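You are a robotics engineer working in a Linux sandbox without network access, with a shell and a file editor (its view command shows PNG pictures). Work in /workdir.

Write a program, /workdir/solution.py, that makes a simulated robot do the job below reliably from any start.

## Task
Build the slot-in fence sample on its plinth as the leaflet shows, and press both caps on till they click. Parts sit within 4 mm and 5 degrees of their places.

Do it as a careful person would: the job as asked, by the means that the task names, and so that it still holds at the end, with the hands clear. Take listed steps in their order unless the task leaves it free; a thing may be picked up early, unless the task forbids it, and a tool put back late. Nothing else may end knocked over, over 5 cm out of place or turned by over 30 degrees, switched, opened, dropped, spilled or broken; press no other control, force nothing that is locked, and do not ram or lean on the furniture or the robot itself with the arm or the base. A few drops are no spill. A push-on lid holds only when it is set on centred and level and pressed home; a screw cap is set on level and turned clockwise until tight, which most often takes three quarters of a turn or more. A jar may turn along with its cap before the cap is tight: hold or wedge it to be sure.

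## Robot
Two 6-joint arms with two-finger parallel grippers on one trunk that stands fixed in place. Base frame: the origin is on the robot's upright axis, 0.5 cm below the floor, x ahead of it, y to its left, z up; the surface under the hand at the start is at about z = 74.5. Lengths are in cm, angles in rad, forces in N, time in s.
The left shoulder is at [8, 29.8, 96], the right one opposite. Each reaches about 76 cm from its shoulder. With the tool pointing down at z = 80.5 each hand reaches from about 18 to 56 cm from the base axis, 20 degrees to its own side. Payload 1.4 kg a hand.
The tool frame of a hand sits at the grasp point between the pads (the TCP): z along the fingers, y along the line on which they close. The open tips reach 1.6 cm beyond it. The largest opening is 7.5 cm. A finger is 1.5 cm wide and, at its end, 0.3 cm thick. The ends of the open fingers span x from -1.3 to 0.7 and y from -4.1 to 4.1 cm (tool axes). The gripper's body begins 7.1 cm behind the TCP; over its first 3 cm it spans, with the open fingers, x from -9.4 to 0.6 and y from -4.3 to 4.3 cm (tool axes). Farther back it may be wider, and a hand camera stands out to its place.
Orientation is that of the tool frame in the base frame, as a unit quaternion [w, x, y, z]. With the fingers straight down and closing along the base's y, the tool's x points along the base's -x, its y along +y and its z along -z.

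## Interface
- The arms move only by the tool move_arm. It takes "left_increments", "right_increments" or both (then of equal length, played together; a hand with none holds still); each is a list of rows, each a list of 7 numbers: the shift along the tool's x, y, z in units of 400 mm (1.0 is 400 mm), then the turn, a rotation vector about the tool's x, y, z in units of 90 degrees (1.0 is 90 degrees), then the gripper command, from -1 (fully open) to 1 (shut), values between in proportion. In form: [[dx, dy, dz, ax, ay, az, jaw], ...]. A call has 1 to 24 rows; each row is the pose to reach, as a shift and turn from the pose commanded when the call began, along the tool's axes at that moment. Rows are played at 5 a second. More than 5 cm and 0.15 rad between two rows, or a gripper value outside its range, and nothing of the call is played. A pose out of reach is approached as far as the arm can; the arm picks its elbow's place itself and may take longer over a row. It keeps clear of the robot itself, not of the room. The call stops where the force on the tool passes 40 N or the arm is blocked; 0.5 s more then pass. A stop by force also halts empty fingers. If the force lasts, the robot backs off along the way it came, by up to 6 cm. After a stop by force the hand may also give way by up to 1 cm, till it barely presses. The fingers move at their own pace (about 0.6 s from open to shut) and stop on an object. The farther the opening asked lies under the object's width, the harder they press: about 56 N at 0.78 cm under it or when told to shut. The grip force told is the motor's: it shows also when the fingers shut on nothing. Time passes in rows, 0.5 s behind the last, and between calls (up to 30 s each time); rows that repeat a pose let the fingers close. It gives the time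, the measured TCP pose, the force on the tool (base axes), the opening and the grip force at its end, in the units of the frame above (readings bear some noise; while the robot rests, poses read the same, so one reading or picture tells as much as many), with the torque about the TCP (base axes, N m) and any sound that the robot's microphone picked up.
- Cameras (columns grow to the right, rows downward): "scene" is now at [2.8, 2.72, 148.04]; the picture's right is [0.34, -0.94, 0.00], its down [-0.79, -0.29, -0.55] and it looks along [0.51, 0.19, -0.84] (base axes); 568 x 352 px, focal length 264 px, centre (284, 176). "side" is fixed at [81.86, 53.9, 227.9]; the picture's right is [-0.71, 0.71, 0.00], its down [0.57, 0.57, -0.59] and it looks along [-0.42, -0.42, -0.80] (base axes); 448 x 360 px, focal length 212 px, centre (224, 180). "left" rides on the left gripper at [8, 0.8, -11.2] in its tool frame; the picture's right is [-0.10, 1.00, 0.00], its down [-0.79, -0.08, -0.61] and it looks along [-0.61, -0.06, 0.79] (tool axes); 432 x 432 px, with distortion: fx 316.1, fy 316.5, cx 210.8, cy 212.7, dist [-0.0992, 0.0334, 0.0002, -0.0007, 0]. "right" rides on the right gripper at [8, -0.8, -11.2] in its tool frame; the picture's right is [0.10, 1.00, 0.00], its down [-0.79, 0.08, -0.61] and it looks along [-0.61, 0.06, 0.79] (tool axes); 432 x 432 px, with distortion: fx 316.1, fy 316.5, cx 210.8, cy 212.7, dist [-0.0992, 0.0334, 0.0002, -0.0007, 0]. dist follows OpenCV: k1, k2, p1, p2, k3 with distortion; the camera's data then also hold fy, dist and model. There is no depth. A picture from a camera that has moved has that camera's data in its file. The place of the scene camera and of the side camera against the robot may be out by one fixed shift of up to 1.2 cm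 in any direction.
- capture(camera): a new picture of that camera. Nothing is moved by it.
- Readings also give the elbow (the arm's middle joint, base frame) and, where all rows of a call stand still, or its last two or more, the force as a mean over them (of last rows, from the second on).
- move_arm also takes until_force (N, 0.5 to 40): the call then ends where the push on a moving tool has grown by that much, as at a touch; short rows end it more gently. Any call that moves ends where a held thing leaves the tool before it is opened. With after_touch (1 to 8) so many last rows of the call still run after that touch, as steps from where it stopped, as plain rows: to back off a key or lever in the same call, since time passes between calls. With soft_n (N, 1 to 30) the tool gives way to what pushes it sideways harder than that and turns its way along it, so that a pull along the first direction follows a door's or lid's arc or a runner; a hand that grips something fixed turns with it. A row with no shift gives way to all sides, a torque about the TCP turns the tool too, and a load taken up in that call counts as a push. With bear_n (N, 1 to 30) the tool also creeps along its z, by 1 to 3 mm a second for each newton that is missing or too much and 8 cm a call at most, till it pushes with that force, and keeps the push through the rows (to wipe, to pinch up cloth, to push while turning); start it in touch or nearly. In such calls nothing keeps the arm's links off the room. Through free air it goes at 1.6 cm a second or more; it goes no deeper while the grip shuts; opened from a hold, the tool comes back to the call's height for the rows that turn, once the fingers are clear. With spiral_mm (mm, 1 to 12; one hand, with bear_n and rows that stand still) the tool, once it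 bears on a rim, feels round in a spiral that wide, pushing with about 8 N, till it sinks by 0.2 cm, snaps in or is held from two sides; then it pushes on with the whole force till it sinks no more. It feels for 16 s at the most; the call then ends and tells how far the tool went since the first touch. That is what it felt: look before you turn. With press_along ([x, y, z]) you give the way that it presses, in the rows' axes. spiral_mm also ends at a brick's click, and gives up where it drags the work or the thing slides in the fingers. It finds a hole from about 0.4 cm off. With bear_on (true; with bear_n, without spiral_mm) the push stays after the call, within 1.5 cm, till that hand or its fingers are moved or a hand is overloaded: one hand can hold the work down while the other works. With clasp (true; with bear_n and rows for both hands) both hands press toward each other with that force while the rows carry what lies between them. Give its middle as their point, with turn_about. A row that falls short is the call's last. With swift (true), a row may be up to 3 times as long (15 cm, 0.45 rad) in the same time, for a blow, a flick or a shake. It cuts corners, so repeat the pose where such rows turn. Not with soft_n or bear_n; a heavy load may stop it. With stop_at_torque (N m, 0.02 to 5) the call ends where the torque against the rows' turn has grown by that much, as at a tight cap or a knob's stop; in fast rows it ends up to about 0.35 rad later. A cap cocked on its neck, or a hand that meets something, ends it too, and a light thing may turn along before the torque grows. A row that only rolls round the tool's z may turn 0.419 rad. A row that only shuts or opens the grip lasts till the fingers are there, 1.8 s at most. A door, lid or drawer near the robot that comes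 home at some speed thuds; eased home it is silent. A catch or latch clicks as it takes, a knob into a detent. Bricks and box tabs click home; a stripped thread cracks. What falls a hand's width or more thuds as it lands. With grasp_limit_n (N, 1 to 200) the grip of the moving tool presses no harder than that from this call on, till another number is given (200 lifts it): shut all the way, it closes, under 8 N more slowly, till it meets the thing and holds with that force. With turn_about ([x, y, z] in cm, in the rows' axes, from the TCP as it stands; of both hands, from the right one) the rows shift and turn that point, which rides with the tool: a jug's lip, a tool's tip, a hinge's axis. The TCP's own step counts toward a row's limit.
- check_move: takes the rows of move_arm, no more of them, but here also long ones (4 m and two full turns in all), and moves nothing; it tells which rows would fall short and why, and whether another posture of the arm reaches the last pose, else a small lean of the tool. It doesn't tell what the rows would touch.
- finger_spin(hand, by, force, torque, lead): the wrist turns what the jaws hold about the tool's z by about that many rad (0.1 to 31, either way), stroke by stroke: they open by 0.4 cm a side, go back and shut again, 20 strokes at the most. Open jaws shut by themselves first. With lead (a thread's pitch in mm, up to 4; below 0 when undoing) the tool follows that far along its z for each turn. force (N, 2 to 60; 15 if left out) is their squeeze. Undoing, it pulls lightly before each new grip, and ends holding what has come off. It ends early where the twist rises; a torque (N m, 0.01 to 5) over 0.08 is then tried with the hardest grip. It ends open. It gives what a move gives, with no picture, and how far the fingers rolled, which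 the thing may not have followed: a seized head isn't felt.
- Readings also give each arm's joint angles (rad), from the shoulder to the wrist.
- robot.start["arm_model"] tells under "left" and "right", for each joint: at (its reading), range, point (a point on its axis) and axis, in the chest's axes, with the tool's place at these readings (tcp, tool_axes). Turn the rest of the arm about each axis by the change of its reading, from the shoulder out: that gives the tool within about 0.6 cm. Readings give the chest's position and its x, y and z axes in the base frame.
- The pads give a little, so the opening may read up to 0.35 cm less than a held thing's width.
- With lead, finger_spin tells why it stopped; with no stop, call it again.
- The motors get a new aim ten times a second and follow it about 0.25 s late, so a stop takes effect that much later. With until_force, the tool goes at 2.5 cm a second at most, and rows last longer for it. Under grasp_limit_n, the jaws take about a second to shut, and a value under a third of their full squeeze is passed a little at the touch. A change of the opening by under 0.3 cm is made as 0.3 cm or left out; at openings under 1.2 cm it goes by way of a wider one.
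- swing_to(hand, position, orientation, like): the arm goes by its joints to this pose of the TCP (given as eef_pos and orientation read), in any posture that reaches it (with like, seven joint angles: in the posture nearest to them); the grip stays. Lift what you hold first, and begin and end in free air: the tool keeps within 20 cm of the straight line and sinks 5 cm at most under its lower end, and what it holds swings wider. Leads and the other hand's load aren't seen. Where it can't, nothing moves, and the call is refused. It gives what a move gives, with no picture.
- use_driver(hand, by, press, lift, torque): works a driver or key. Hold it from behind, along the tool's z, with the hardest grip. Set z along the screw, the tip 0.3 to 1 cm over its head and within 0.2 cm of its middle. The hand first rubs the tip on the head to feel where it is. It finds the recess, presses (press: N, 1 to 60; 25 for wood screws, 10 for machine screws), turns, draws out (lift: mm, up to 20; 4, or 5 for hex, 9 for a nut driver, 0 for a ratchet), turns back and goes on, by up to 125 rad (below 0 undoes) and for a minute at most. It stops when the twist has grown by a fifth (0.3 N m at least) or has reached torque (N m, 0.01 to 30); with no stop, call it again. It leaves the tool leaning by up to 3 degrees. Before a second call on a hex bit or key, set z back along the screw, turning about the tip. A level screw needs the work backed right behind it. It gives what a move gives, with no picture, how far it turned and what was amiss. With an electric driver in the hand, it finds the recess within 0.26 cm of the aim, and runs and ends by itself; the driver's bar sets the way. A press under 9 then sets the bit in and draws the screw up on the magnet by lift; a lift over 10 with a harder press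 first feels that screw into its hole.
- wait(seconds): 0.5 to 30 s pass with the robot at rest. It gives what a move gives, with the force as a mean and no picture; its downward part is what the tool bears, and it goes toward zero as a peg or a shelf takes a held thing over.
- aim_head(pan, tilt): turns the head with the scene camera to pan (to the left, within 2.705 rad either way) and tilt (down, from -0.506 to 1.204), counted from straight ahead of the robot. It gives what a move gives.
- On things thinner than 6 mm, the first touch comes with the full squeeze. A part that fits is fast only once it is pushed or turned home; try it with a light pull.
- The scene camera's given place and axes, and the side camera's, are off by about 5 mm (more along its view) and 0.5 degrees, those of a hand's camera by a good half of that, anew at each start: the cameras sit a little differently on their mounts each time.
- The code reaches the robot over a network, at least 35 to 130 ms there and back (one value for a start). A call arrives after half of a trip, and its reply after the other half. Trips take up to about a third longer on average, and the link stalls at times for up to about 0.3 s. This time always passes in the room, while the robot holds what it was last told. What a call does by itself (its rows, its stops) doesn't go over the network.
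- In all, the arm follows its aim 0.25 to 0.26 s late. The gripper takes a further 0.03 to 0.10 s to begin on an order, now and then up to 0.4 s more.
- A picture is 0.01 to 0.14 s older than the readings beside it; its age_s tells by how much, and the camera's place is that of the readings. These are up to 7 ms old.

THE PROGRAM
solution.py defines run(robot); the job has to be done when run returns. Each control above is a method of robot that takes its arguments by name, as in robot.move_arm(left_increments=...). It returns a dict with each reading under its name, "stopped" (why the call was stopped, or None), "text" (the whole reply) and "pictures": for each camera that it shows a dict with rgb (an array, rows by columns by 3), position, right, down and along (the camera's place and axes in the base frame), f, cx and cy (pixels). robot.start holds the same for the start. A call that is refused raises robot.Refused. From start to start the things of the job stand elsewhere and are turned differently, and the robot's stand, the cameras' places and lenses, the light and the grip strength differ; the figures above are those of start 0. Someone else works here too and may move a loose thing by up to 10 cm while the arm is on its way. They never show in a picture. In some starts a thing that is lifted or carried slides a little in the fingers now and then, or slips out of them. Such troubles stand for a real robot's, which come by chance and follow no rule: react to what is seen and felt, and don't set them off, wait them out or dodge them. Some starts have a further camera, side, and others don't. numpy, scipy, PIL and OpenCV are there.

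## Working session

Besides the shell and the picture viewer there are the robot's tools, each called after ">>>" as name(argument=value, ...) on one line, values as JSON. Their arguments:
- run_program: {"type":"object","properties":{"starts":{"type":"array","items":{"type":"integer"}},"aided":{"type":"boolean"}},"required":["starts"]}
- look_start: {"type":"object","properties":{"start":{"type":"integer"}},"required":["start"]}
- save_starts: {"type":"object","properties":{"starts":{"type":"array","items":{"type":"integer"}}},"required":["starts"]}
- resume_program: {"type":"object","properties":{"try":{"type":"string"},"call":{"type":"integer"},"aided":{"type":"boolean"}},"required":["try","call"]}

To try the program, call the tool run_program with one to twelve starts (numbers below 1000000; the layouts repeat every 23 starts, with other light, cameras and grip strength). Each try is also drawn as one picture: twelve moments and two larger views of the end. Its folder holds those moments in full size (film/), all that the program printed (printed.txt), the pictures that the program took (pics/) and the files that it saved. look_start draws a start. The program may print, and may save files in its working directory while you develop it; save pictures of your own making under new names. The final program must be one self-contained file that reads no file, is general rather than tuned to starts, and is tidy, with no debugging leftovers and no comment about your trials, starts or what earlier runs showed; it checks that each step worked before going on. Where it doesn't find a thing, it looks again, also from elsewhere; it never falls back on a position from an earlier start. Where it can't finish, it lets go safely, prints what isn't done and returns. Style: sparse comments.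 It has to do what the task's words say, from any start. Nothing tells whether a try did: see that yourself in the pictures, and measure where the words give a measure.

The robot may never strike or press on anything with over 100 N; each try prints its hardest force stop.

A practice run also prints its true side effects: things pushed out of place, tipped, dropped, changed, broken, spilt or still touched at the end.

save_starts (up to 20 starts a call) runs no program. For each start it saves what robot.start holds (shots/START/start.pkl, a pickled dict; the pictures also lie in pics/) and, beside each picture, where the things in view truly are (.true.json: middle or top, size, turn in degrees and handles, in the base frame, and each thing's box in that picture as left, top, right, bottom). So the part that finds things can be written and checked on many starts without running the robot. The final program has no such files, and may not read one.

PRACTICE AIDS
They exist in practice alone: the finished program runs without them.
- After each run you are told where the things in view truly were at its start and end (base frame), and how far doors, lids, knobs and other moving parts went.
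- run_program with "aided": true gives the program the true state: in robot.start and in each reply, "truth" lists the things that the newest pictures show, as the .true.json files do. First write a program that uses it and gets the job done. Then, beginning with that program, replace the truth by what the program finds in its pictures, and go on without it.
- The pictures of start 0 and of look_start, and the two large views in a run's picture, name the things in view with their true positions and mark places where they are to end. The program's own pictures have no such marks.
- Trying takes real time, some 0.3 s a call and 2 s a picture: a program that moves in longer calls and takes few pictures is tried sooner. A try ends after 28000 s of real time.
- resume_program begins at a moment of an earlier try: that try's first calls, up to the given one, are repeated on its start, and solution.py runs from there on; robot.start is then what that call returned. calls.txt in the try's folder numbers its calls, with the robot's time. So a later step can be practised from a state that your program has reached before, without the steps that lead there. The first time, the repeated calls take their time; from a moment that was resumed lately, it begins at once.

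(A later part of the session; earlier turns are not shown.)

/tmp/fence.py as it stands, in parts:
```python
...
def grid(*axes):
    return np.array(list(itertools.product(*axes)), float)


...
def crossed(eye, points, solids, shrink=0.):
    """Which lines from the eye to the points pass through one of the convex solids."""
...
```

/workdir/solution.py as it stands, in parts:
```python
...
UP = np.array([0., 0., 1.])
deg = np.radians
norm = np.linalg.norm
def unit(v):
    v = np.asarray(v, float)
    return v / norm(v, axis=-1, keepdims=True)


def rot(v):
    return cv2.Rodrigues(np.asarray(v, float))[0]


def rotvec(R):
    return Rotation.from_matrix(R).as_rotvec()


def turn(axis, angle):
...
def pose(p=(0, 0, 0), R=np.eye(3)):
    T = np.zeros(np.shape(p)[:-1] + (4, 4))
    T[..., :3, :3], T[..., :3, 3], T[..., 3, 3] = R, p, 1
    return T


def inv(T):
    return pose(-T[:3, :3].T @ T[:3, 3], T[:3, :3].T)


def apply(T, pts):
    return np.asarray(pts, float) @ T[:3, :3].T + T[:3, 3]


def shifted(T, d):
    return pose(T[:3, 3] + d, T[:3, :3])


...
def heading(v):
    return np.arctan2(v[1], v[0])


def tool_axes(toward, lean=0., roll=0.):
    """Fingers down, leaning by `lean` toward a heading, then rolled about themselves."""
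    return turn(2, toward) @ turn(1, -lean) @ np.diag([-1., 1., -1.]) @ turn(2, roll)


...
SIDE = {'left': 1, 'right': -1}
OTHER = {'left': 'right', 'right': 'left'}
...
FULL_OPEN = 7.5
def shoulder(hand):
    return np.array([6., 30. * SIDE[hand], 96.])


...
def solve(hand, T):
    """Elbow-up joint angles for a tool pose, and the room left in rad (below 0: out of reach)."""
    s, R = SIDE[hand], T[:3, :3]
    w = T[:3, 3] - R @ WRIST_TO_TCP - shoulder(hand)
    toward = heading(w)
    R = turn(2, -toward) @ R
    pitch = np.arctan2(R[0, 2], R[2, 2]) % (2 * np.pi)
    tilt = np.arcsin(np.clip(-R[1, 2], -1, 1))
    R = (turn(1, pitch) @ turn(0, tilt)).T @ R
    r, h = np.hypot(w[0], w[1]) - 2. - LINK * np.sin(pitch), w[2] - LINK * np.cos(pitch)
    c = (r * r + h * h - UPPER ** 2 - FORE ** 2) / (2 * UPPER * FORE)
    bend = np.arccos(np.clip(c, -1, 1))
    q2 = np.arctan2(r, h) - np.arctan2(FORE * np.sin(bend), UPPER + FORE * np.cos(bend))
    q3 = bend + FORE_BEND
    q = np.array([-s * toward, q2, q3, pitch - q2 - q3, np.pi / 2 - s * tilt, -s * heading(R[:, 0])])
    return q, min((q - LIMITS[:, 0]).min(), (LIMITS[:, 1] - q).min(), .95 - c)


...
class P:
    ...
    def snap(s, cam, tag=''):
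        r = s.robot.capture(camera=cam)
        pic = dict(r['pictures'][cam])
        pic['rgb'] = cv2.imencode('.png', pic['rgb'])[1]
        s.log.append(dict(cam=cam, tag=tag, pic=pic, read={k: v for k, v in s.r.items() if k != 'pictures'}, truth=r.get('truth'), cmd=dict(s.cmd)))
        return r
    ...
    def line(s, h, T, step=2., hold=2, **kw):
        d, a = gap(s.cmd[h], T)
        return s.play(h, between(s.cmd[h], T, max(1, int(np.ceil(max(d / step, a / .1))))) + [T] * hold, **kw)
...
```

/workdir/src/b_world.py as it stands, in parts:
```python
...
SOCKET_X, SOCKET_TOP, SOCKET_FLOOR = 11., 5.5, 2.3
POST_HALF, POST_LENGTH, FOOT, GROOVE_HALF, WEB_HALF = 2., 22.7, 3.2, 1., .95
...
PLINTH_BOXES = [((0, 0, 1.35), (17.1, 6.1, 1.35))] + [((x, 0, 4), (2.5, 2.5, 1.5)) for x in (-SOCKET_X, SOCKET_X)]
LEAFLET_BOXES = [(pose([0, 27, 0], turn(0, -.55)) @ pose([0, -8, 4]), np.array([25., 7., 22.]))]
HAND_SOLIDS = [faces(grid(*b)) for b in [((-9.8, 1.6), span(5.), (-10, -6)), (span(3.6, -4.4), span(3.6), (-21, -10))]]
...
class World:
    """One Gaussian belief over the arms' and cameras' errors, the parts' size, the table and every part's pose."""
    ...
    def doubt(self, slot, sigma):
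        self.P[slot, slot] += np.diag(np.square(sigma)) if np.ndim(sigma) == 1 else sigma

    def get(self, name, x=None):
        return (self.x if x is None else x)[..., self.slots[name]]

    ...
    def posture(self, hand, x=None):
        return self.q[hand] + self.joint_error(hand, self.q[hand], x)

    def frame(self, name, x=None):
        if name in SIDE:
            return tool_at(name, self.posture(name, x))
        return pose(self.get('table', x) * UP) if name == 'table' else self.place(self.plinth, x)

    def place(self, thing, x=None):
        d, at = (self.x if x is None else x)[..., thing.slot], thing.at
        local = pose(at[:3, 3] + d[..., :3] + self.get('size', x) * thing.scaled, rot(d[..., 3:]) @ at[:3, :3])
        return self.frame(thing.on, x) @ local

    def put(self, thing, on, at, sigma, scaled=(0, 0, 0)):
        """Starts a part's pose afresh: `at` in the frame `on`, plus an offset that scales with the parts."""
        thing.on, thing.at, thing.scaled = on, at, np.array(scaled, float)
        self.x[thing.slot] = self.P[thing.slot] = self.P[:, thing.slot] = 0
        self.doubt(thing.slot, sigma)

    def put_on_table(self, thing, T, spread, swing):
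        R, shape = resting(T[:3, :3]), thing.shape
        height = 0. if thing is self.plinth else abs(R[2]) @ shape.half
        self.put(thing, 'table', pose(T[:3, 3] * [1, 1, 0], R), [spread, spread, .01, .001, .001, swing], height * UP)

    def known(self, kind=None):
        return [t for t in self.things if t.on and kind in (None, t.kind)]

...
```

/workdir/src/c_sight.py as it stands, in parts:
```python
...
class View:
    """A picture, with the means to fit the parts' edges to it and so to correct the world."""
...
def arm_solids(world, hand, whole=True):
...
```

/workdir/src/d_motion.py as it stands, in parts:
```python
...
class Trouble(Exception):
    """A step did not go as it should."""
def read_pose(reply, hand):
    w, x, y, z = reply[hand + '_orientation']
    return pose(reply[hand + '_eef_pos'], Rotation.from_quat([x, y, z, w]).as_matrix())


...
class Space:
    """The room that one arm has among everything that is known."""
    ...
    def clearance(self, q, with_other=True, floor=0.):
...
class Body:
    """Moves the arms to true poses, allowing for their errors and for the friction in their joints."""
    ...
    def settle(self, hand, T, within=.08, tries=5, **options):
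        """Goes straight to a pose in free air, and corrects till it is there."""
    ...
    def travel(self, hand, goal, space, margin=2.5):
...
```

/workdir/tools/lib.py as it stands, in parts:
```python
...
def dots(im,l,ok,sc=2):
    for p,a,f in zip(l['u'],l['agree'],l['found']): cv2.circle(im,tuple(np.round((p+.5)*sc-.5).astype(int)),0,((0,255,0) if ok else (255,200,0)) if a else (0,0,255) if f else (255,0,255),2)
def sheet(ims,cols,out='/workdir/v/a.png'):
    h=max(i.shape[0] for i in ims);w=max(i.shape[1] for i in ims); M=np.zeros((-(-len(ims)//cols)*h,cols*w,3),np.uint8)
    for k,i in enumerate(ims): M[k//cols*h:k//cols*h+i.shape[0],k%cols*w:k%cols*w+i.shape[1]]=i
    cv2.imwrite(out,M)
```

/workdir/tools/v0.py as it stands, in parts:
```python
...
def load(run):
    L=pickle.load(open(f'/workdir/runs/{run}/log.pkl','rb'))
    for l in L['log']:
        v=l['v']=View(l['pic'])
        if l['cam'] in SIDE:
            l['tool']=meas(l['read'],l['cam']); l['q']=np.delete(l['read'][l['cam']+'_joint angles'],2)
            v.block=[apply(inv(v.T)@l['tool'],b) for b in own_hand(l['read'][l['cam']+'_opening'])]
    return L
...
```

View /workdir/v/a.png

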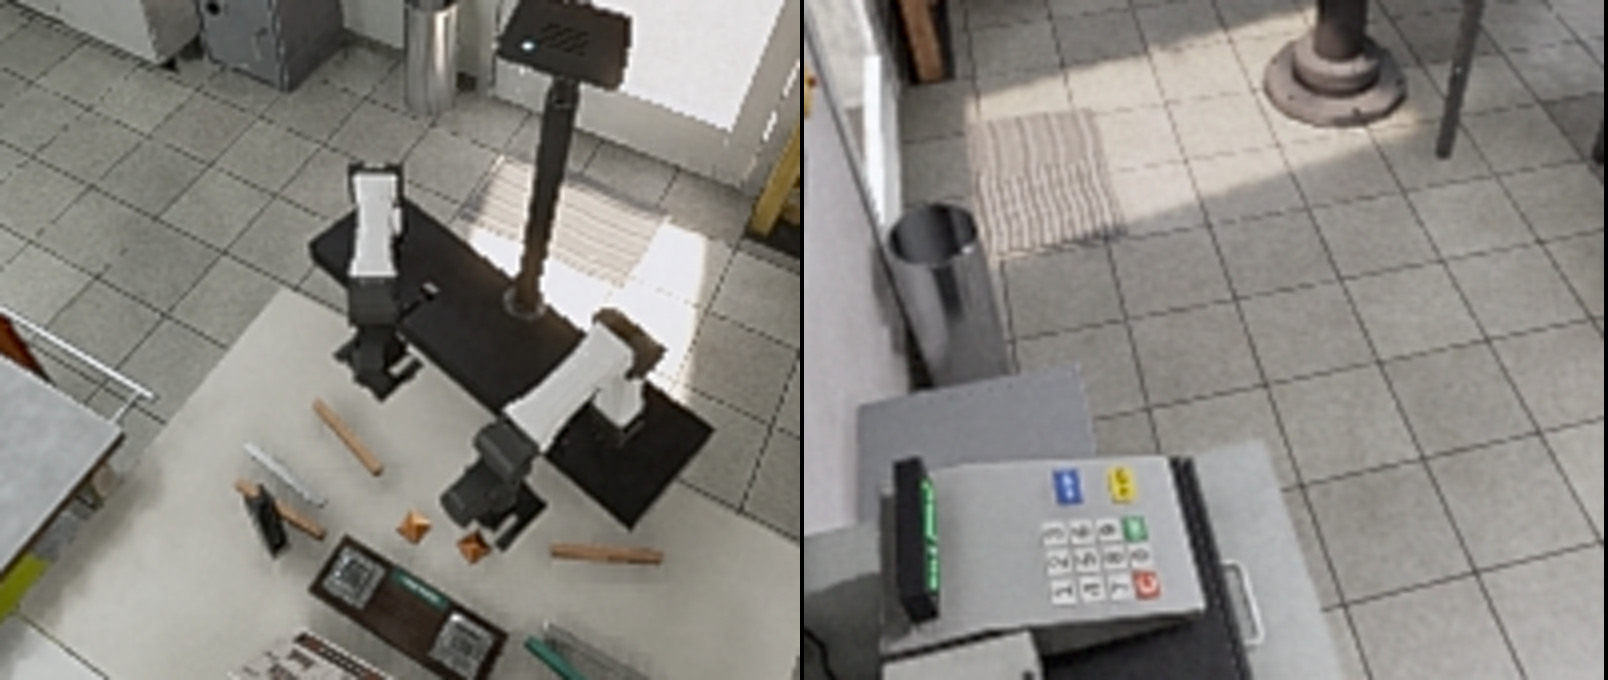

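```bash
cd /workdir; python - <<'E'
p='/workdir/src/b_world.py'; s=open(p).read()
s=s.replace("LEAFLET_BOXES = [(pose([0, 27, 0], turn(0, -.55)) @ pose([0, -8, 4]), np.array([25., 7., 22.]))]","LEAFLET_BOXES = [(pose([-1, 9, 0], turn(0, -.58)) @ pose([0, 6, 17]), np.array([23., 6., 17.]))]")
open(p,'w').write(s)
E
cat > src/e_skill.py <<'E'
# ---------------------------------------------------------------- looking, picking up and putting down

PARKED = {'left': np.array([-1.4, -.2, 1.7, 1.2, QUARTER, 0]), 'right': np.array([-1.1, -.2, 1.7, 1.2, QUARTER, 0])}
LYING_DOUBT = np.array([.25, .25, .01, .001, .001, .03])


class Worker:
    def __init__(self, robot):
        self.robot, self.rng = robot, np.random.default_rng(0)
        self.world = w = World(table=74.)
        self.body = Body(robot, w)
        for hand in SIDE:
            w.mount[hand] = inv(read_pose(robot.start, hand)) @ View(w, hand, robot.start['pictures'][hand]).given

    def picture(self, camera):
        return View(self.world, camera, self.robot.capture(camera=camera)['pictures'][camera])

    def look(self, camera, *things):
        """Takes a picture and fits the fence and these parts to it. Tells for each part what came of it."""
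        w, view = self.world, self.picture(camera)
        for thing in [w.plinth] + [t for t in w.known('post') if t.on == 'plinth']:
            if thing not in things:
                view.fit(thing, least=30)
        return [view.fit(thing) for thing in things]

    def go(self, hand, T, margin=2.5, **space):
        q, room = solve(hand, T) if np.ndim(T) == 2 else (T, 1)
        if room < 0:
            raise Trouble('out of reach')
        self.body.travel(hand, q, Space(self.world, hand, **space), margin)

    def park(self, *hands):
        for hand in hands:
            if norm(self.world.posture(hand) - PARKED[hand]) > .2:
                self.go(hand, PARKED[hand])

    def viewpoints(self, hand, points, side, distance, spread=.3, margin=2.5, bonus=None, own=()):
        """Postures from which the hand's camera sees the points, best first; `side` points from them to the camera."""
        w, rng, n = self.world, self.rng, 6000
        away = unit(unit(side) + spread * rng.normal(size=(n, 3)))
        far = distance * np.exp(.2 * rng.normal(size=n))
        R = tool_axes(heading(-away), np.arccos(away[:, 2]), rng.uniform(-np.pi, np.pi, n))
        R = R @ rot([0, .3, 0] + rng.normal(size=(n, 3)) * [.25, .1, 0])
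        tool = pose(points.mean(0) + far[:, None] * away - R @ w.mount[hand][:3, 3], R)
        Q, room = solve(hand, tool)
        p = apply(inv(tool @ w.mount[hand]), points)
        across, down = (p[..., k] / np.maximum(p[..., 2], 1) for k in (0, 1))
        inside = (abs(across) < .58) & (down > -.58) & ((down < -.17) | (abs(across) < .17) & (down < .2))
        score = 3 * inside.mean(1) - norm(away - unit(side), axis=1) / spread / 3 - abs(np.log(far / distance))
        score += bonus(Q) if bonus else -.1 * norm((Q - w.posture(hand)) * LEVERS, axis=1)
        order = [k for k in np.argsort(-score) if room[k] > .06][:300]
        order = [k for k, free in zip(order, Space(w, hand).clearance(Q[order]) > margin) if free][:40]
        screens = [(inv(w.place(t) @ pose(R=w.size * np.eye(3))), t.shape.solids) for t in w.known() if t not in own]
        screens += [(inv(T), solids) for T, solids in arm_solids(w, OTHER[hand])]
        for k in order:
            eye = apply(tool[k], w.mount[hand][:3, 3])
            hidden = np.any([crossed(apply(T, eye), apply(T, points), solids, .1) for T, solids in screens], 0)
            score[k] -= 3 * (hidden & inside[k]).mean()
        return Q[sorted(order, key=lambda k: -score[k])]

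    def face(self, hand, points, side, distance, margin=2.5, **options):
        """Brings the hand's camera to where it sees the points."""
        for q in self.viewpoints(hand, points, side, distance, margin=margin, **options)[:4]:
            try:
                return self.go(hand, q, margin)
            except Trouble:
                pass
        raise Trouble('no place to look from')

    def calibrate(self, hand):
        """Looks at the plinth from unlike postures, which tells the errors of the arm and of its camera."""
        w, used = self.world, []

        def unlike(Q):
            return min(len(used), 1) * .8 * norm(Q[:, None] - np.array(used or [Q[0]]), axis=-1).min(1).clip(max=1.3)

        for _ in range(11):
            points = apply(w.place(w.plinth), w.size * grid((-13, 0, 13), (-4, 4), [3]))
            side = unit(shoulder(hand) - points.mean(0)) + UP
            self.face(hand, points, side, 32, margin=3. if used else 5., spread=.6 if used else .2, bonus=unlike, own=[w.plinth])
            if self.look(hand, w.plinth)[0]:
                used.append(w.posture(hand))
            if len(used) == 7:
                return self.park(hand)
        raise Trouble('the plinth is not made out by the ' + hand + ' camera')

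    def choose(self, thing, grips, costs, stations, width, hands=SIDE):
        """The best hand and grip with which the part can be taken and then brought through one of the series of poses."""
        w, options, T = self.world, [], self.world.place(thing)
        for hand in hands:
            pick = T @ grips
            Q, room = solve(hand, np.array([pick, pick @ pose(-5 * UP), shifted(pick, 4 * UP)]))
            for series in stations:
                later, room_later = solve(hand, np.array(series)[:, None] @ grips)
                least = np.minimum(room.min(0), room_later.min(0))
                options += [(costs[k] - 5 * min(least[k], .25), hand, k, Q[:2, k], later[:, k]) for k in np.flatnonzero(least > .03)]
        best = np.inf, None, None
        for cost, hand, k, here, later in sorted(options, key=lambda option: option[0])[:250]:
            if cost < best[0]:
                space = Space(w, hand, skip=[thing], width=width)
                free = min(space.clearance(here, False, 1.).min(), space.clearance(later, False, 1.).min())
                if free > .25 and cost + max(1.2 - free, 0) < best[0]:
                    best = cost + max(1.2 - free, 0), hand, grips[k]
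        return best[1:]

    def pick(self, thing, hand, grip, thickness, width, back=(13, 5)):
        """Closes in on a part in stages, looking at each, and grips it."""
        w, body = self.world, self.body
        body.grip(hand, FULL_OPEN)
        for stage, distance in enumerate(back):
            T = w.place(thing) @ grip @ pose(-distance * UP)
            self.go(hand, T) if stage == 0 else body.line(hand, T)
            w.doubt(thing.slot, LYING_DOUBT)
            if not self.look(hand, thing)[0]:
                raise Trouble(f'the {thing.kind} is not where it was')
        if width < FULL_OPEN:
            body.grip(hand, width)
        T = w.place(thing) @ grip
        body.settle(hand, T @ pose(-(back[-1] - 1) * UP), .15)
        body.line(hand, T @ pose(-.6 * UP), 1.)
        body.settle(hand, T, .12, 3)
        at = inv(w.frame(hand)) @ w.place(thing)
        opening = body.grip(hand, 0)
        if not -.5 < opening - thickness < .25:
            raise Trouble(f'the grip missed the {thing.kind}')
        k = abs(at[1, :3]).argmax()
        at = pose(at[:3, 3] * [1, 0, 1], rot(np.cross(at[:3, k] * np.sign(at[1, k]), Y)) @ at[:3, :3])
        w.put(thing, hand, at, [.2, .08, .2, .01, .025, .01])


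E
cat > src/z_dev.py <<'E'
import pickle, copy, time, traceback
KIND={'fence plinth':'plinth','grooved post':'post','fence rail':'rail','larch slat':'larch','teal slat':'teal','pyramid cap':'cap'}
np.set_printoptions(precision=2,suppress=True,linewidth=220)
LOG=dict(looks=[],moves=[])
class Spy:
    def __init__(s,robot): s.r=robot; s.start=robot.start; s.Refused=robot.Refused; s.n=0; s.truth=[]
    def __getattr__(s,name):
        def call(**kw):
            r=getattr(s.r,name)(**kw); s.n+=1
            if r.get('truth'): s.truth=r['truth']
            odd={k:v for k,v in r.items() if ' hand' in k or 'sound' in k or 'hear' in k}
            if r.get('stopped') or odd: print('   !',s.n,r.get('stopped'),odd)
            return r
        return call
_fit=View.fit
def fit(s,thing,**kw):
    s.last=None; ok=_fit(s,thing,**kw); a=s.last
    if a:
        s.fits.append((ok,{k:v for k,v in a.items() if k in('u','agree','found')})); s.notes.append('%s%s n%d s%.1f %.2f z%.0f'%(thing.kind,'' if ok else '!',len(a['u']),a['sigma'],a['support'],a['z']))
    return ok
View.fit=fit
_picture=Worker.picture
def picture(s,camera):
    pic=s.robot.capture(camera=camera)['pictures'][camera]; v=View(s.world,camera,pic); v.fits=[]; v.notes=[]
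    LOG['looks'].append(dict(n=s.robot.n,cam=camera,pic={**pic,'rgb':cv2.imencode('.png',pic['rgb'])[1]},world=pickle.dumps(state(s.world)),fits=v.fits,notes=v.notes,truth=s.robot.truth))
    return v
Worker.picture=picture
def state(w): return dict(x=w.x,P=w.P.astype(np.float64),q=w.q,way=w.way,opening=w.opening,mount=w.mount,things=[{k:v for k,v in t.__dict__.items() if k!='shape'} for t in w.things])
def restore(w,d):
    for k,v in d.items():
        if k!='things': setattr(w,k,v)
    for t,e in zip(w.things,d['things']): t.__dict__.update(e)
    return w
_look=Worker.look
def look(s,camera,*things):
    out=_look(s,camera,*things); print('  look',len(LOG['looks'])-1,'@',s.robot.n,camera[0],' | '.join(LOG['looks'][-1]['notes'])); return out
Worker.look=look
_play=Body.play
def play(s,hand,aims,**kw):
    q0=s.world.q[hand]; a0=s.aim[hand]; ok=_play(s,hand,aims,**kw)
    LOG['moves'].append(dict(n=s.robot.n,h=hand,q0=q0,a0=a0,aims=aims,q=s.world.q[hand],ok=ok,F=s.reply[hand+'_wrist_force'],slack=s.slack[hand].copy(),kw=kw,op=s.world.opening[hand]))
    return ok
Body.play=play
def save(job):
    pickle.dump(LOG,open('log.pkl','wb'))
def checkpoint(job,name):
    pickle.dump(dict(world=state(job.world),aim=job.body.aim,jaw=job.body.jaw,slack=job.body.slack,n=job.robot.n),open(name+'.pkl','wb')); print('CHECKPOINT',name,job.robot.n)
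def from_truth(job):
    w=job.world; job.park('left','right'); job.picture('scene')
    for t in job.robot.truth:
        k=KIND.get(t['name'])
        if k: w.put_on_table([a for a in w.things if a.kind==k and not a.on][0],pose(t['centre'],turn(2,deg(t['yaw']))),.3,.02)
    job.look('scene',w.plinth)
def off(job,thing,T):
    D=inv(T)@job.world.place(thing); return 'off mm %s deg %s'%(10*D[:3,3],np.degrees(rotvec(D[:3,:3])))
def truths(job,kind):
    return [(t['centre'],t['yaw'],t['tilt'],t['foot_top_z']) for t in job.robot.truth if KIND.get(t['name'])==kind]
def run(robot):
    job=Worker(Spy(robot))
    try: experiment(job)
    except Exception: traceback.print_exc(file=__import__('sys').stdout)
    save(job)
E
cat > src/x1.py <<'E'
def post_grips(w):
    grips, costs = [], []
    for k, lean, down, deep in grid(range(4), deg([50, 60, 70, 80, 90]), (2.5, 4.5), (0, -1.)):
        if deep == 0 or k % 2 == 0:
            R = tool_axes(k * QUARTER, lean)
            grips.append(pose(turn(2, k * QUARTER) @ [deep, 0, 0] + (POST_LENGTH * w.size / 2 - down) * UP, R))
            costs.append(abs(lean - 1.2) * .3 - .3 * deep)
    return np.array(grips), np.array(costs)

def experiment(job):
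    w,body=job.world,job.body
    from_truth(job)
    for h in SIDE: job.calibrate(h)
    print('size',w.size,'table',w.table); checkpoint(job,'cal')
    for sx in (-1,1):
        P=w.place(w.plinth); s=w.size
        post=min([t for t in w.known('post') if t.on=='table'],key=lambda t:-sx*(inv(P)@w.place(t))[0,3])
        def seat(k=0,lift=0): return w.place(w.plinth)@pose(w.size*np.array([sx*SOCKET_X,0,SOCKET_FLOOR+POST_LENGTH/2])+lift*UP,turn(2,k*np.pi))
        hand,grip=job.choose(post,*post_grips(w),[[seat(k),seat(k,6)] for k in (0,1)],FULL_OPEN)
        print('post',hand,grip)
        job.pick(post,hand,grip,4*s,FULL_OPEN,back=(12,6))
        print('opening',w.opening[hand],body.reply[hand+'_grasp_force'])
        body.line(hand,shifted(w.frame(hand),5*UP))
        job.look(hand,post); print(truths(job,'post'),body.reply[hand+'_wrist_force'])
        def tool(T): return T@inv(w.place(post))@w.frame(hand)
        k=max((0,1),key=lambda k:solve(hand,tool(seat(k)))[1])
        job.go(hand,tool(seat(k,6)),1.5)
        body.settle(hand,tool(seat(k,4.5)))
        eye=OTHER[hand]
        for side in ([-sx*1,-.4,.5],[-sx*.1,-1,.5]):
            pts=apply(seat(),grid((-2,2),(-2,2),(-10,-6,0)))
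            job.face(eye,pts,w.place(w.plinth)[:3,:3]@side,22,own=[post,w.plinth])
            job.look(eye,post); print(off(job,post,seat(k,4.5)),truths(job,'post'),seat(k,4.5)[:3,3])
        for lift in (4.,3.7,3.5):
            body.settle(hand,tool(seat(k,lift)),.05)
            job.look(eye,post); print(lift,off(job,post,seat(k,lift)),truths(job,'post'),body.reply[hand+'_wrist_force'])
        checkpoint(job,'hover%d'%sx)
        for lift in (3.,2.5,1.5,.5,0,-.3,-.6):
            body.line(hand,tool(seat(k,lift)),.5,free=False)
            job.look(eye,post); print(lift,off(job,post,seat(k,lift)),truths(job,'post'),body.reply[hand+'_wrist_force'])
            if (inv(seat(k,lift))@w.place(post))[2,3]>.7: break
        body.grip(hand,FULL_OPEN)
        w.put(post,'plinth',pose(R=turn(2,k*np.pi)),[.15,.15,.15,.015,.015,.02],[sx*SOCKET_X,0,SOCKET_FLOOR+POST_LENGTH/2])
        body.line(hand,w.frame(hand)@pose(-8*UP))
        job.look(eye,post); job.look(hand,post); print(off(job,post,seat(k)),truths(job,'post'),truths(job,'plinth'))
        job.park(eye,hand)
    checkpoint(job,'posts')
E
cat > tools/build.sh <<'E'
#!/bin/bash
# build.sh [experiment file]: no argument builds the final program
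cd /workdir; if [ -z "$1" ]; then cat src/[a-f]_*.py > solution.py; else cat src/[a-f]_*.py src/z_dev.py "$@" > solution.py; fi; python -m py_compile solution.py && wc -l solution.py
E
chmod +x tools/build.sh; tools/build.sh src/x1.py
```

```text
992 solution.py
```

>>> run_program(starts=[0], aided=true)

```text
start 0: the program ran to its end; ended at 241 s after 158 calls; force stops 0; side effects: none; picture: runs/008_start0/film.png
truly, at the start (base frame, cm): fence plinth middle [53.3, 24.2, 77.2], turned -76.0 degrees; grooved post middle [53.1, 55.9, 85.7], turned -74.0 degrees; grooved post middle [61.6, -1.1, 85.7], turned -93.0 degrees; fence rail middle [35.7, 51.8, 75.4], turned -75.0 degrees; larch slat middle [38.4, -7.5, 76.0], turned -94.0 degrees; larch slat middle [21.1, 42.3, 76.0], turned -49.0 degrees; larch slat middle [57.0, -5.5, 76.0], turned -76.0 degrees; teal slat middle [41.3, 51.5, 76.0], turned -85.0 degrees; larch slat middle [45.7, 58.6, 76.0], turned -79.0 degrees; fence rail middle [51.9, -10.5, 75.4], turned -83.0 degrees; pyramid cap middle [36.6, 24.5, 75.6], turned -101.0 degrees; pyramid cap middle [41.7, 14.3, 75.6], turned -83.0 degrees; fence sample leaflet middle [70.4, 33.5, 86.8], turned -73.0 degrees
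truly, at the end (base frame, cm): fence plinth middle [53.3, 24.2, 77.2], turned -76.0 degrees; grooved post middle [50.8, 34.7, 88.4], turned -77.0 degrees; grooved post middle [55.9, 13.6, 88.4], turned -76.0 degrees; fence rail middle [35.7, 51.8, 75.4], turned -75.0 degrees; larch slat middle [38.4, -7.5, 76.0], turned -94.0 degrees; larch slat middle [21.1, 42.3, 76.0], turned -49.0 degrees; larch slat middle [57.0, -5.5, 76.0], turned -76.0 degrees; teal slat middle [41.3, 51.5, 76.0], turned -85.0 degrees; larch slat middle [45.5, 58.5, 76.0], turned -81.0 degrees; fence rail middle [51.9, -10.5, 75.4], turned -83.0 degrees; pyramid cap middle [36.6, 24.5, 75.6], turned -101.0 degrees; pyramid cap middle [41.7, 14.3, 75.6], turned -83.0 degrees
-0.94  0.   -0.34  8.7 ]
 [ 0.    0.    0.    1.  ]]
  look 33 @ 102 l post n48 s7.3 1.00 z2
  look 34 @ 104 l post n47 s5.7 1.00 z1
opening 3.93 55.4
  look 35 @ 116 l post n57 s8.1 0.98 z8
[([50.8, 34.7, 88.4], -77.0, 0, [77.2, 99.6]), ([60.5, -0.6, 87.8], -93.0, 4, [76.5, 99.2])] [-0.8, 0.3, -4.0]
  look 36 @ 125 r plinth n96 s4.5 0.95 z6 | post n140 s2.3 0.90 z4
off mm [-0.28 -2.63 -3.56] deg [-0.99  0.47 -0.82] [([50.8, 34.7, 88.4], -77.0, 0, [77.2, 99.6]), ([55.8, 13.5, 92.1], -78.0, 1, [80.9, 103.3])] [55.15 13.28 92.56]
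  look 37 @ 127 r plinth n143 s2.2 1.00 z5 | post n86 s1.0 0.99 z1
off mm [-0.14 -2.36 -3.59] deg [-0.82  0.54 -0.82] [([50.8, 34.7, 88.4], -77.0, 0, [77.2, 99.6]), ([55.8, 13.5, 92.1], -78.0, 1, [80.9, 103.3])] [55.13 13.27 92.57]
  look 38 @ 133 r plinth n142 s0.3 0.98 z0 | post n116 s1.5 1.00 z1
4.0 off mm [0.1  0.44 0.36] deg [0.09 0.06 0.2 ] [([50.8, 34.7, 88.4], -77.0, 0, [77.2, 99.6]), ([56.0, 13.6, 92.0], -77.0, 0, [80.8, 103.2])] [2.0, -1.4, -2.7]
  look 39 @ 138 r plinth n142 s0.2 1.00 z0 | post n117 s1.5 0.95 z1
3.7 off mm [-0.38  0.07  0.18] deg [0.17 0.03 0.27] [([50.8, 34.7, 88.4], -77.0, 0, [77.2, 99.6]), ([56.0, 13.6, 91.8], -77.0, 0, [80.6, 102.9])] [0.1, -0.3, -2.1]
  look 40 @ 144 r plinth n143 s0.2 1.00 z0 | post n117 s1.6 1.00 z4
3.5 off mm [1.32 0.88 1.45] deg [ 0.2  -0.24 -0.12] [([50.8, 34.7, 88.4], -77.0, 0, [77.2, 99.6]), ([56.1, 13.4, 91.6], -78.0, 0, [80.4, 102.8])] [0.5, -1.8, -3.6]
CHECKPOINT hover1 144
  look 41 @ 146 r plinth n142 s0.2 1.00 z0 | post n117 s1.3 0.90 z1
3.0 off mm [-0.03  1.46  1.17] deg [ 0.32 -0.11  0.33] [([50.8, 34.7, 88.4], -77.0, 0, [77.2, 99.6]), ([56.1, 13.6, 91.2], -77.0, 0, [80.0, 102.4])] [-0.5, 0.3, -2.8]
  look 42 @ 148 r plinth n143 s0.1 0.98 z0 | post n98 s1.0 0.98 z3
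2.5 off mm [-0.05  2.01  3.53] deg [0.51 0.08 0.16] [([50.8, 34.7, 88.4], -77.0, 0, [77.2, 99.6]), ([56.1, 13.6, 91.0], -78.0, 0, [79.8, 102.2])] [-0.4, -0.2, 1.0]
  look 43 @ 150 r plinth n143 s0.1 0.98 z0 | post n92 s1.0 0.89 z2
1.5 off mm [-0.23  3.45 12.23] deg [ 1.18 -0.31  0.57] [([50.8, 34.7, 88.4], -77.0, 0, [77.2, 99.6]), ([56.0, 13.6, 90.9], -77.0, 0, [79.7, 102.1])] [-0.5, 1.0, 2.5]
  look 44 @ 153 r plinth n141 s0.1 1.00 z0 | post n101 s3.8 0.96 z1
  look 45 @ 154 l post n66 s3.0 1.00 z6
off mm [-0.08 -1.64  1.97] deg [-0.48  0.18  0.48] [([50.8, 34.7, 88.4], -77.0, 0, [77.2, 99.6]), ([55.9, 13.6, 88.4], -76.0, 0, [77.2, 99.6])] [([53.3, 24.2, 77.2], -76.0, 0, [74.5, 79.9])]
CHECKPOINT posts 158
```

```bash
cd /workdir; head -62 runs/008_start0/printed.txt | cut -c1-200; cat > tools/show.py <<'E'
from lib import *
# show.py run cols scale rows(0=all) looks...
L=pickle.load(open(f'/workdir/runs/{sys.argv[1]}/log.pkl','rb'))['looks']; sc=float(sys.argv[3]); ims=[]
for k in sys.argv[5:]:
    l=L[int(k)]; im=cv2.imdecode(l['pic']['rgb'],1)[...,::-1]; im=cv2.resize((255*(im/255)**.7).astype(np.uint8),None,fx=sc,fy=sc,interpolation=cv2.INTER_CUBIC)
    if not os.environ.get('RAW'):
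        for ok,a in l['fits']: dots(im,a,ok,sc)
    cv2.putText(im,k+l['cam'][0],(3,16),0,.6,(0,255,255),2); ims.append(im[:int(int(sys.argv[4])*sc) or None])
sheet(ims,int(sys.argv[2]))
E
cd tools; export OMP_NUM_THREADS=1; python show.py 008_start0 4 1.1 330 16 18 19 20 24 28 33 35 36 41 43 44
```

```text
  look 1 @ 4 s plinth n124 s4.7 0.98 z1
  look 2 @ 6 l plinth n342 s28.3 0.99 z2
  look 3 @ 8 l plinth n388 s12.3 1.00 z2
  look 4 @ 10 l plinth n365 s6.7 0.77 z1
  look 5 @ 12 l plinth n324 s3.4 0.93 z3
  look 6 @ 15 l plinth n376 s4.7 0.80 z3
  look 7 @ 18 l plinth n404 s3.7 0.96 z3
  look 8 @ 20 l plinth n346 s1.6 1.00 z4
  look 9 @ 24 r plinth n345 s30.0 1.00 z5
  look 10 @ 26 r plinth n361 s10.2 0.95 z5
  look 11 @ 28 r plinth n316 s7.6 0.80 z7
  look 12 @ 30 r plinth n396 s3.5 0.97 z5
  look 13 @ 32 r plinth n334 s1.9 1.00 z3
  look 14 @ 34 r plinth n295 s2.7 0.86 z1
  look 15 @ 36 r plinth n347 s2.0 0.90 z4
size 0.9823027963170025 table 74.69294059534832
CHECKPOINT cal 38
post left [[-0.   -1.    0.    0.  ]
 [-0.34  0.    0.94  0.  ]
 [-0.94  0.   -0.34  8.65]
 [ 0.    0.    0.    1.  ]]
  look 16 @ 41 l post n50 s7.0 0.96 z20
  look 17 @ 43 l post n52 s5.5 0.90 z5
opening 3.9 56.1
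  look 18 @ 49 l post n59 s7.7 0.92 z2
[([51.9, 55.2, 88.0], -74.0, 5, [76.6, 99.3]), ([61.6, -1.1, 85.7], -93.0, 0, [74.5, 96.9])] [-0.4, -0.1, -3.9]
  look 19 @ 58 r plinth n209 s3.7 0.96 z5 | post n119 s3.4 0.89 z3
off mm [ 0.01 -3.63 -4.93] deg [-0.29  0.06  0.11] [([50.4, 34.6, 92.1], -77.0, 1, [80.9, 103.3]), ([61.6, -1.1, 85.7], -93.0, 0, [74.5, 96.9])] [50.23 34.36 92.67]
  look 20 @ 61 r plinth n192 s3.5 0.88 z4 | post n137 s1.4 0.87 z1
off mm [ 0.41 -3.72 -4.95] deg [-0.3   0.05 -0.06] [([50.4, 34.5, 92.1], -77.0, 1, [80.9, 103.3]), ([61.6, -1.1, 85.7], -93.0, 0, [74.5, 96.9])] [50.22 34.36 92.67]
  look 21 @ 67 r plinth n177 s0.5 0.95 z0 | post n138 s1.6 0.98 z0
4.0 off mm [-1.16 -7.77 -8.87] deg [-2.22  0.48 -0.23] [([50.0, 34.6, 91.2], -77.0, 3, [79.9, 102.5]), ([61.6, -1.1, 85.7], -93.0, 0, [74.5, 96.9])] [-0.8, 0.5, -6.0]
  look 22 @ 71 r plinth n192 s0.3 0.93 z0 | post n132 s1.3 0.98 z1
3.7 off mm [-0.46 -0.04  0.57] deg [ 0.    0.14 -0.06] [([50.7, 34.7, 91.8], -77.0, 1, [80.6, 103.0]), ([61.6, -1.1, 85.7], -93.0, 0, [74.5, 96.9])] [0.1, 0.3, -3.5]
  look 23 @ 77 r plinth n193 s0.3 0.91 z0 | post n129 s1.3 0.99 z2
3.5 off mm [-0.52  0.33  0.56] deg [ 0.09 -0.03  0.13] [([50.8, 34.7, 91.6], -77.0, 0, [80.4, 102.8]), ([61.6, -1.1, 85.7], -93.0, 0, [74.5, 96.9])] [2.5, 0.3, -2.5]
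CHECKPOINT hover-1 77
  look 24 @ 79 r plinth n193 s0.3 0.91 z0 | post n125 s1.0 0.96 z2
3.0 off mm [-0.07 -0.01  0.23] deg [-0.13  0.01 -0.08] [([50.8, 34.7, 91.2], -77.0, 0, [80.0, 102.4]), ([61.6, -1.1, 85.7], -93.0, 0, [74.5, 96.9])] [-0.1, 0.6, -1.1]
  look 25 @ 81 r plinth n194 s0.3 1.00 z0 | post n102 s0.8 0.99 z1
2.5 off mm [ 0.04  0.28 -0.09] deg [-0.09 -0.03 -0.07] [([50.8, 34.7, 90.6], -77.0, 0, [79.5, 101.8]), ([61.6, -1.1, 85.7], -93.0, 0, [74.5, 96.9])] [-0.6, -0.1, -1.7]
  look 26 @ 83 r plinth n194 s0.2 0.95 z0 | post n84 s0.8 0.99 z1
1.5 off mm [ 0.05  0.55 -0.7 ] deg [-0.1  -0.02 -0.03] [([50.8, 34.7, 89.6], -77.0, 0, [78.4, 100.8]), ([61.6, -1.1, 85.7], -93.0, 0, [74.5, 96.9])] [-0.2, -0.5, -1.3]
  look 27 @ 85 r plinth n194 s0.2 0.93 z0 | post n65 s0.8 0.96 z0
0.5 off mm [-0.02  0.    0.05] deg [-0.1  -0.04 -0.03] [([50.8, 34.7, 88.7], -77.0, 0, [77.5, 99.9]), ([61.6, -1.1, 85.7], -93.0, 0, [74.5, 96.9])] [-0.1, 0.0, -0.9]
  look 28 @ 87 r plinth n194 s0.2 0.88 z0 | post n62 s0.8 0.96 z0
0 off mm [0.16 0.79 1.97] deg [ 0.05 -0.06 -0.04] [([50.8, 34.7, 88.4], -77.0, 0, [77.2, 99.6]), ([61.6, -1.1, 85.7], -93.0, 0, [74.5, 96.9])] [-2.3, -0.3, 1.7]
  look 29 @ 89 r plinth n194 s0.2 0.91 z0 | post n62 s0.7 0.96 z0
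-0.3 off mm [0.04 1.22 4.83] deg [ 0.37 -0.08 -0.01] [([50.8, 34.7, 88.4], -77.0, 0, [77.2, 99.6]), ([61.6, -1.1, 85.7], -93.0, 0, [74.5, 96.9])] [-2.9, -0.1, 1.5]
  look 30 @ 91 r plinth n194 s0.2 0.91 z0 | post n59 s0.7 0.92 z0
-0.6 off mm [0.01 1.92 7.23] deg [ 0.74 -0.05 -0.07] [([50.8, 34.7, 88.4], -77.0, 0, [77.2, 99.6]), ([61.6, -1.1, 85.7], -93.0, 0, [74.5, 96.9])] [-3.6, -0.5, 2.3]
  look 31 @ 94 r plinth n194 s0.2 0.93 z0 | post n135 s3.9 0.95 z3
  look 32 @ 95 l post n38 s3.0 0.97 z1
off mm [0.04 1.02 1.86] deg [-0.67 -0.1  -0.22] [([50.8, 34.7, 88.4], -77.0, 0, [77.2, 99.6]), ([61.6, -1.1, 85.7], -93.0, 0, [74.5, 96.9])] [([53.3, 24.2, 77.2], -76.0, 0, [74.5, 79.9])]
post left [[-0.   -1.    0.    0.  ]
 [-0.34  0.    0.94  0.  ]
 [-0.94  0.   -0.34  8.7 ]
 [ 0.    0.    0.    1.  ]]
  look 33 @ 102 l post n48 s7.3 1.00 z2
  look 34 @ 104 l post n47 s5.7 1.00 z1
opening 3.93 55.4
  look 35 @ 116 l post n57 s8.1 0.98 z8
```

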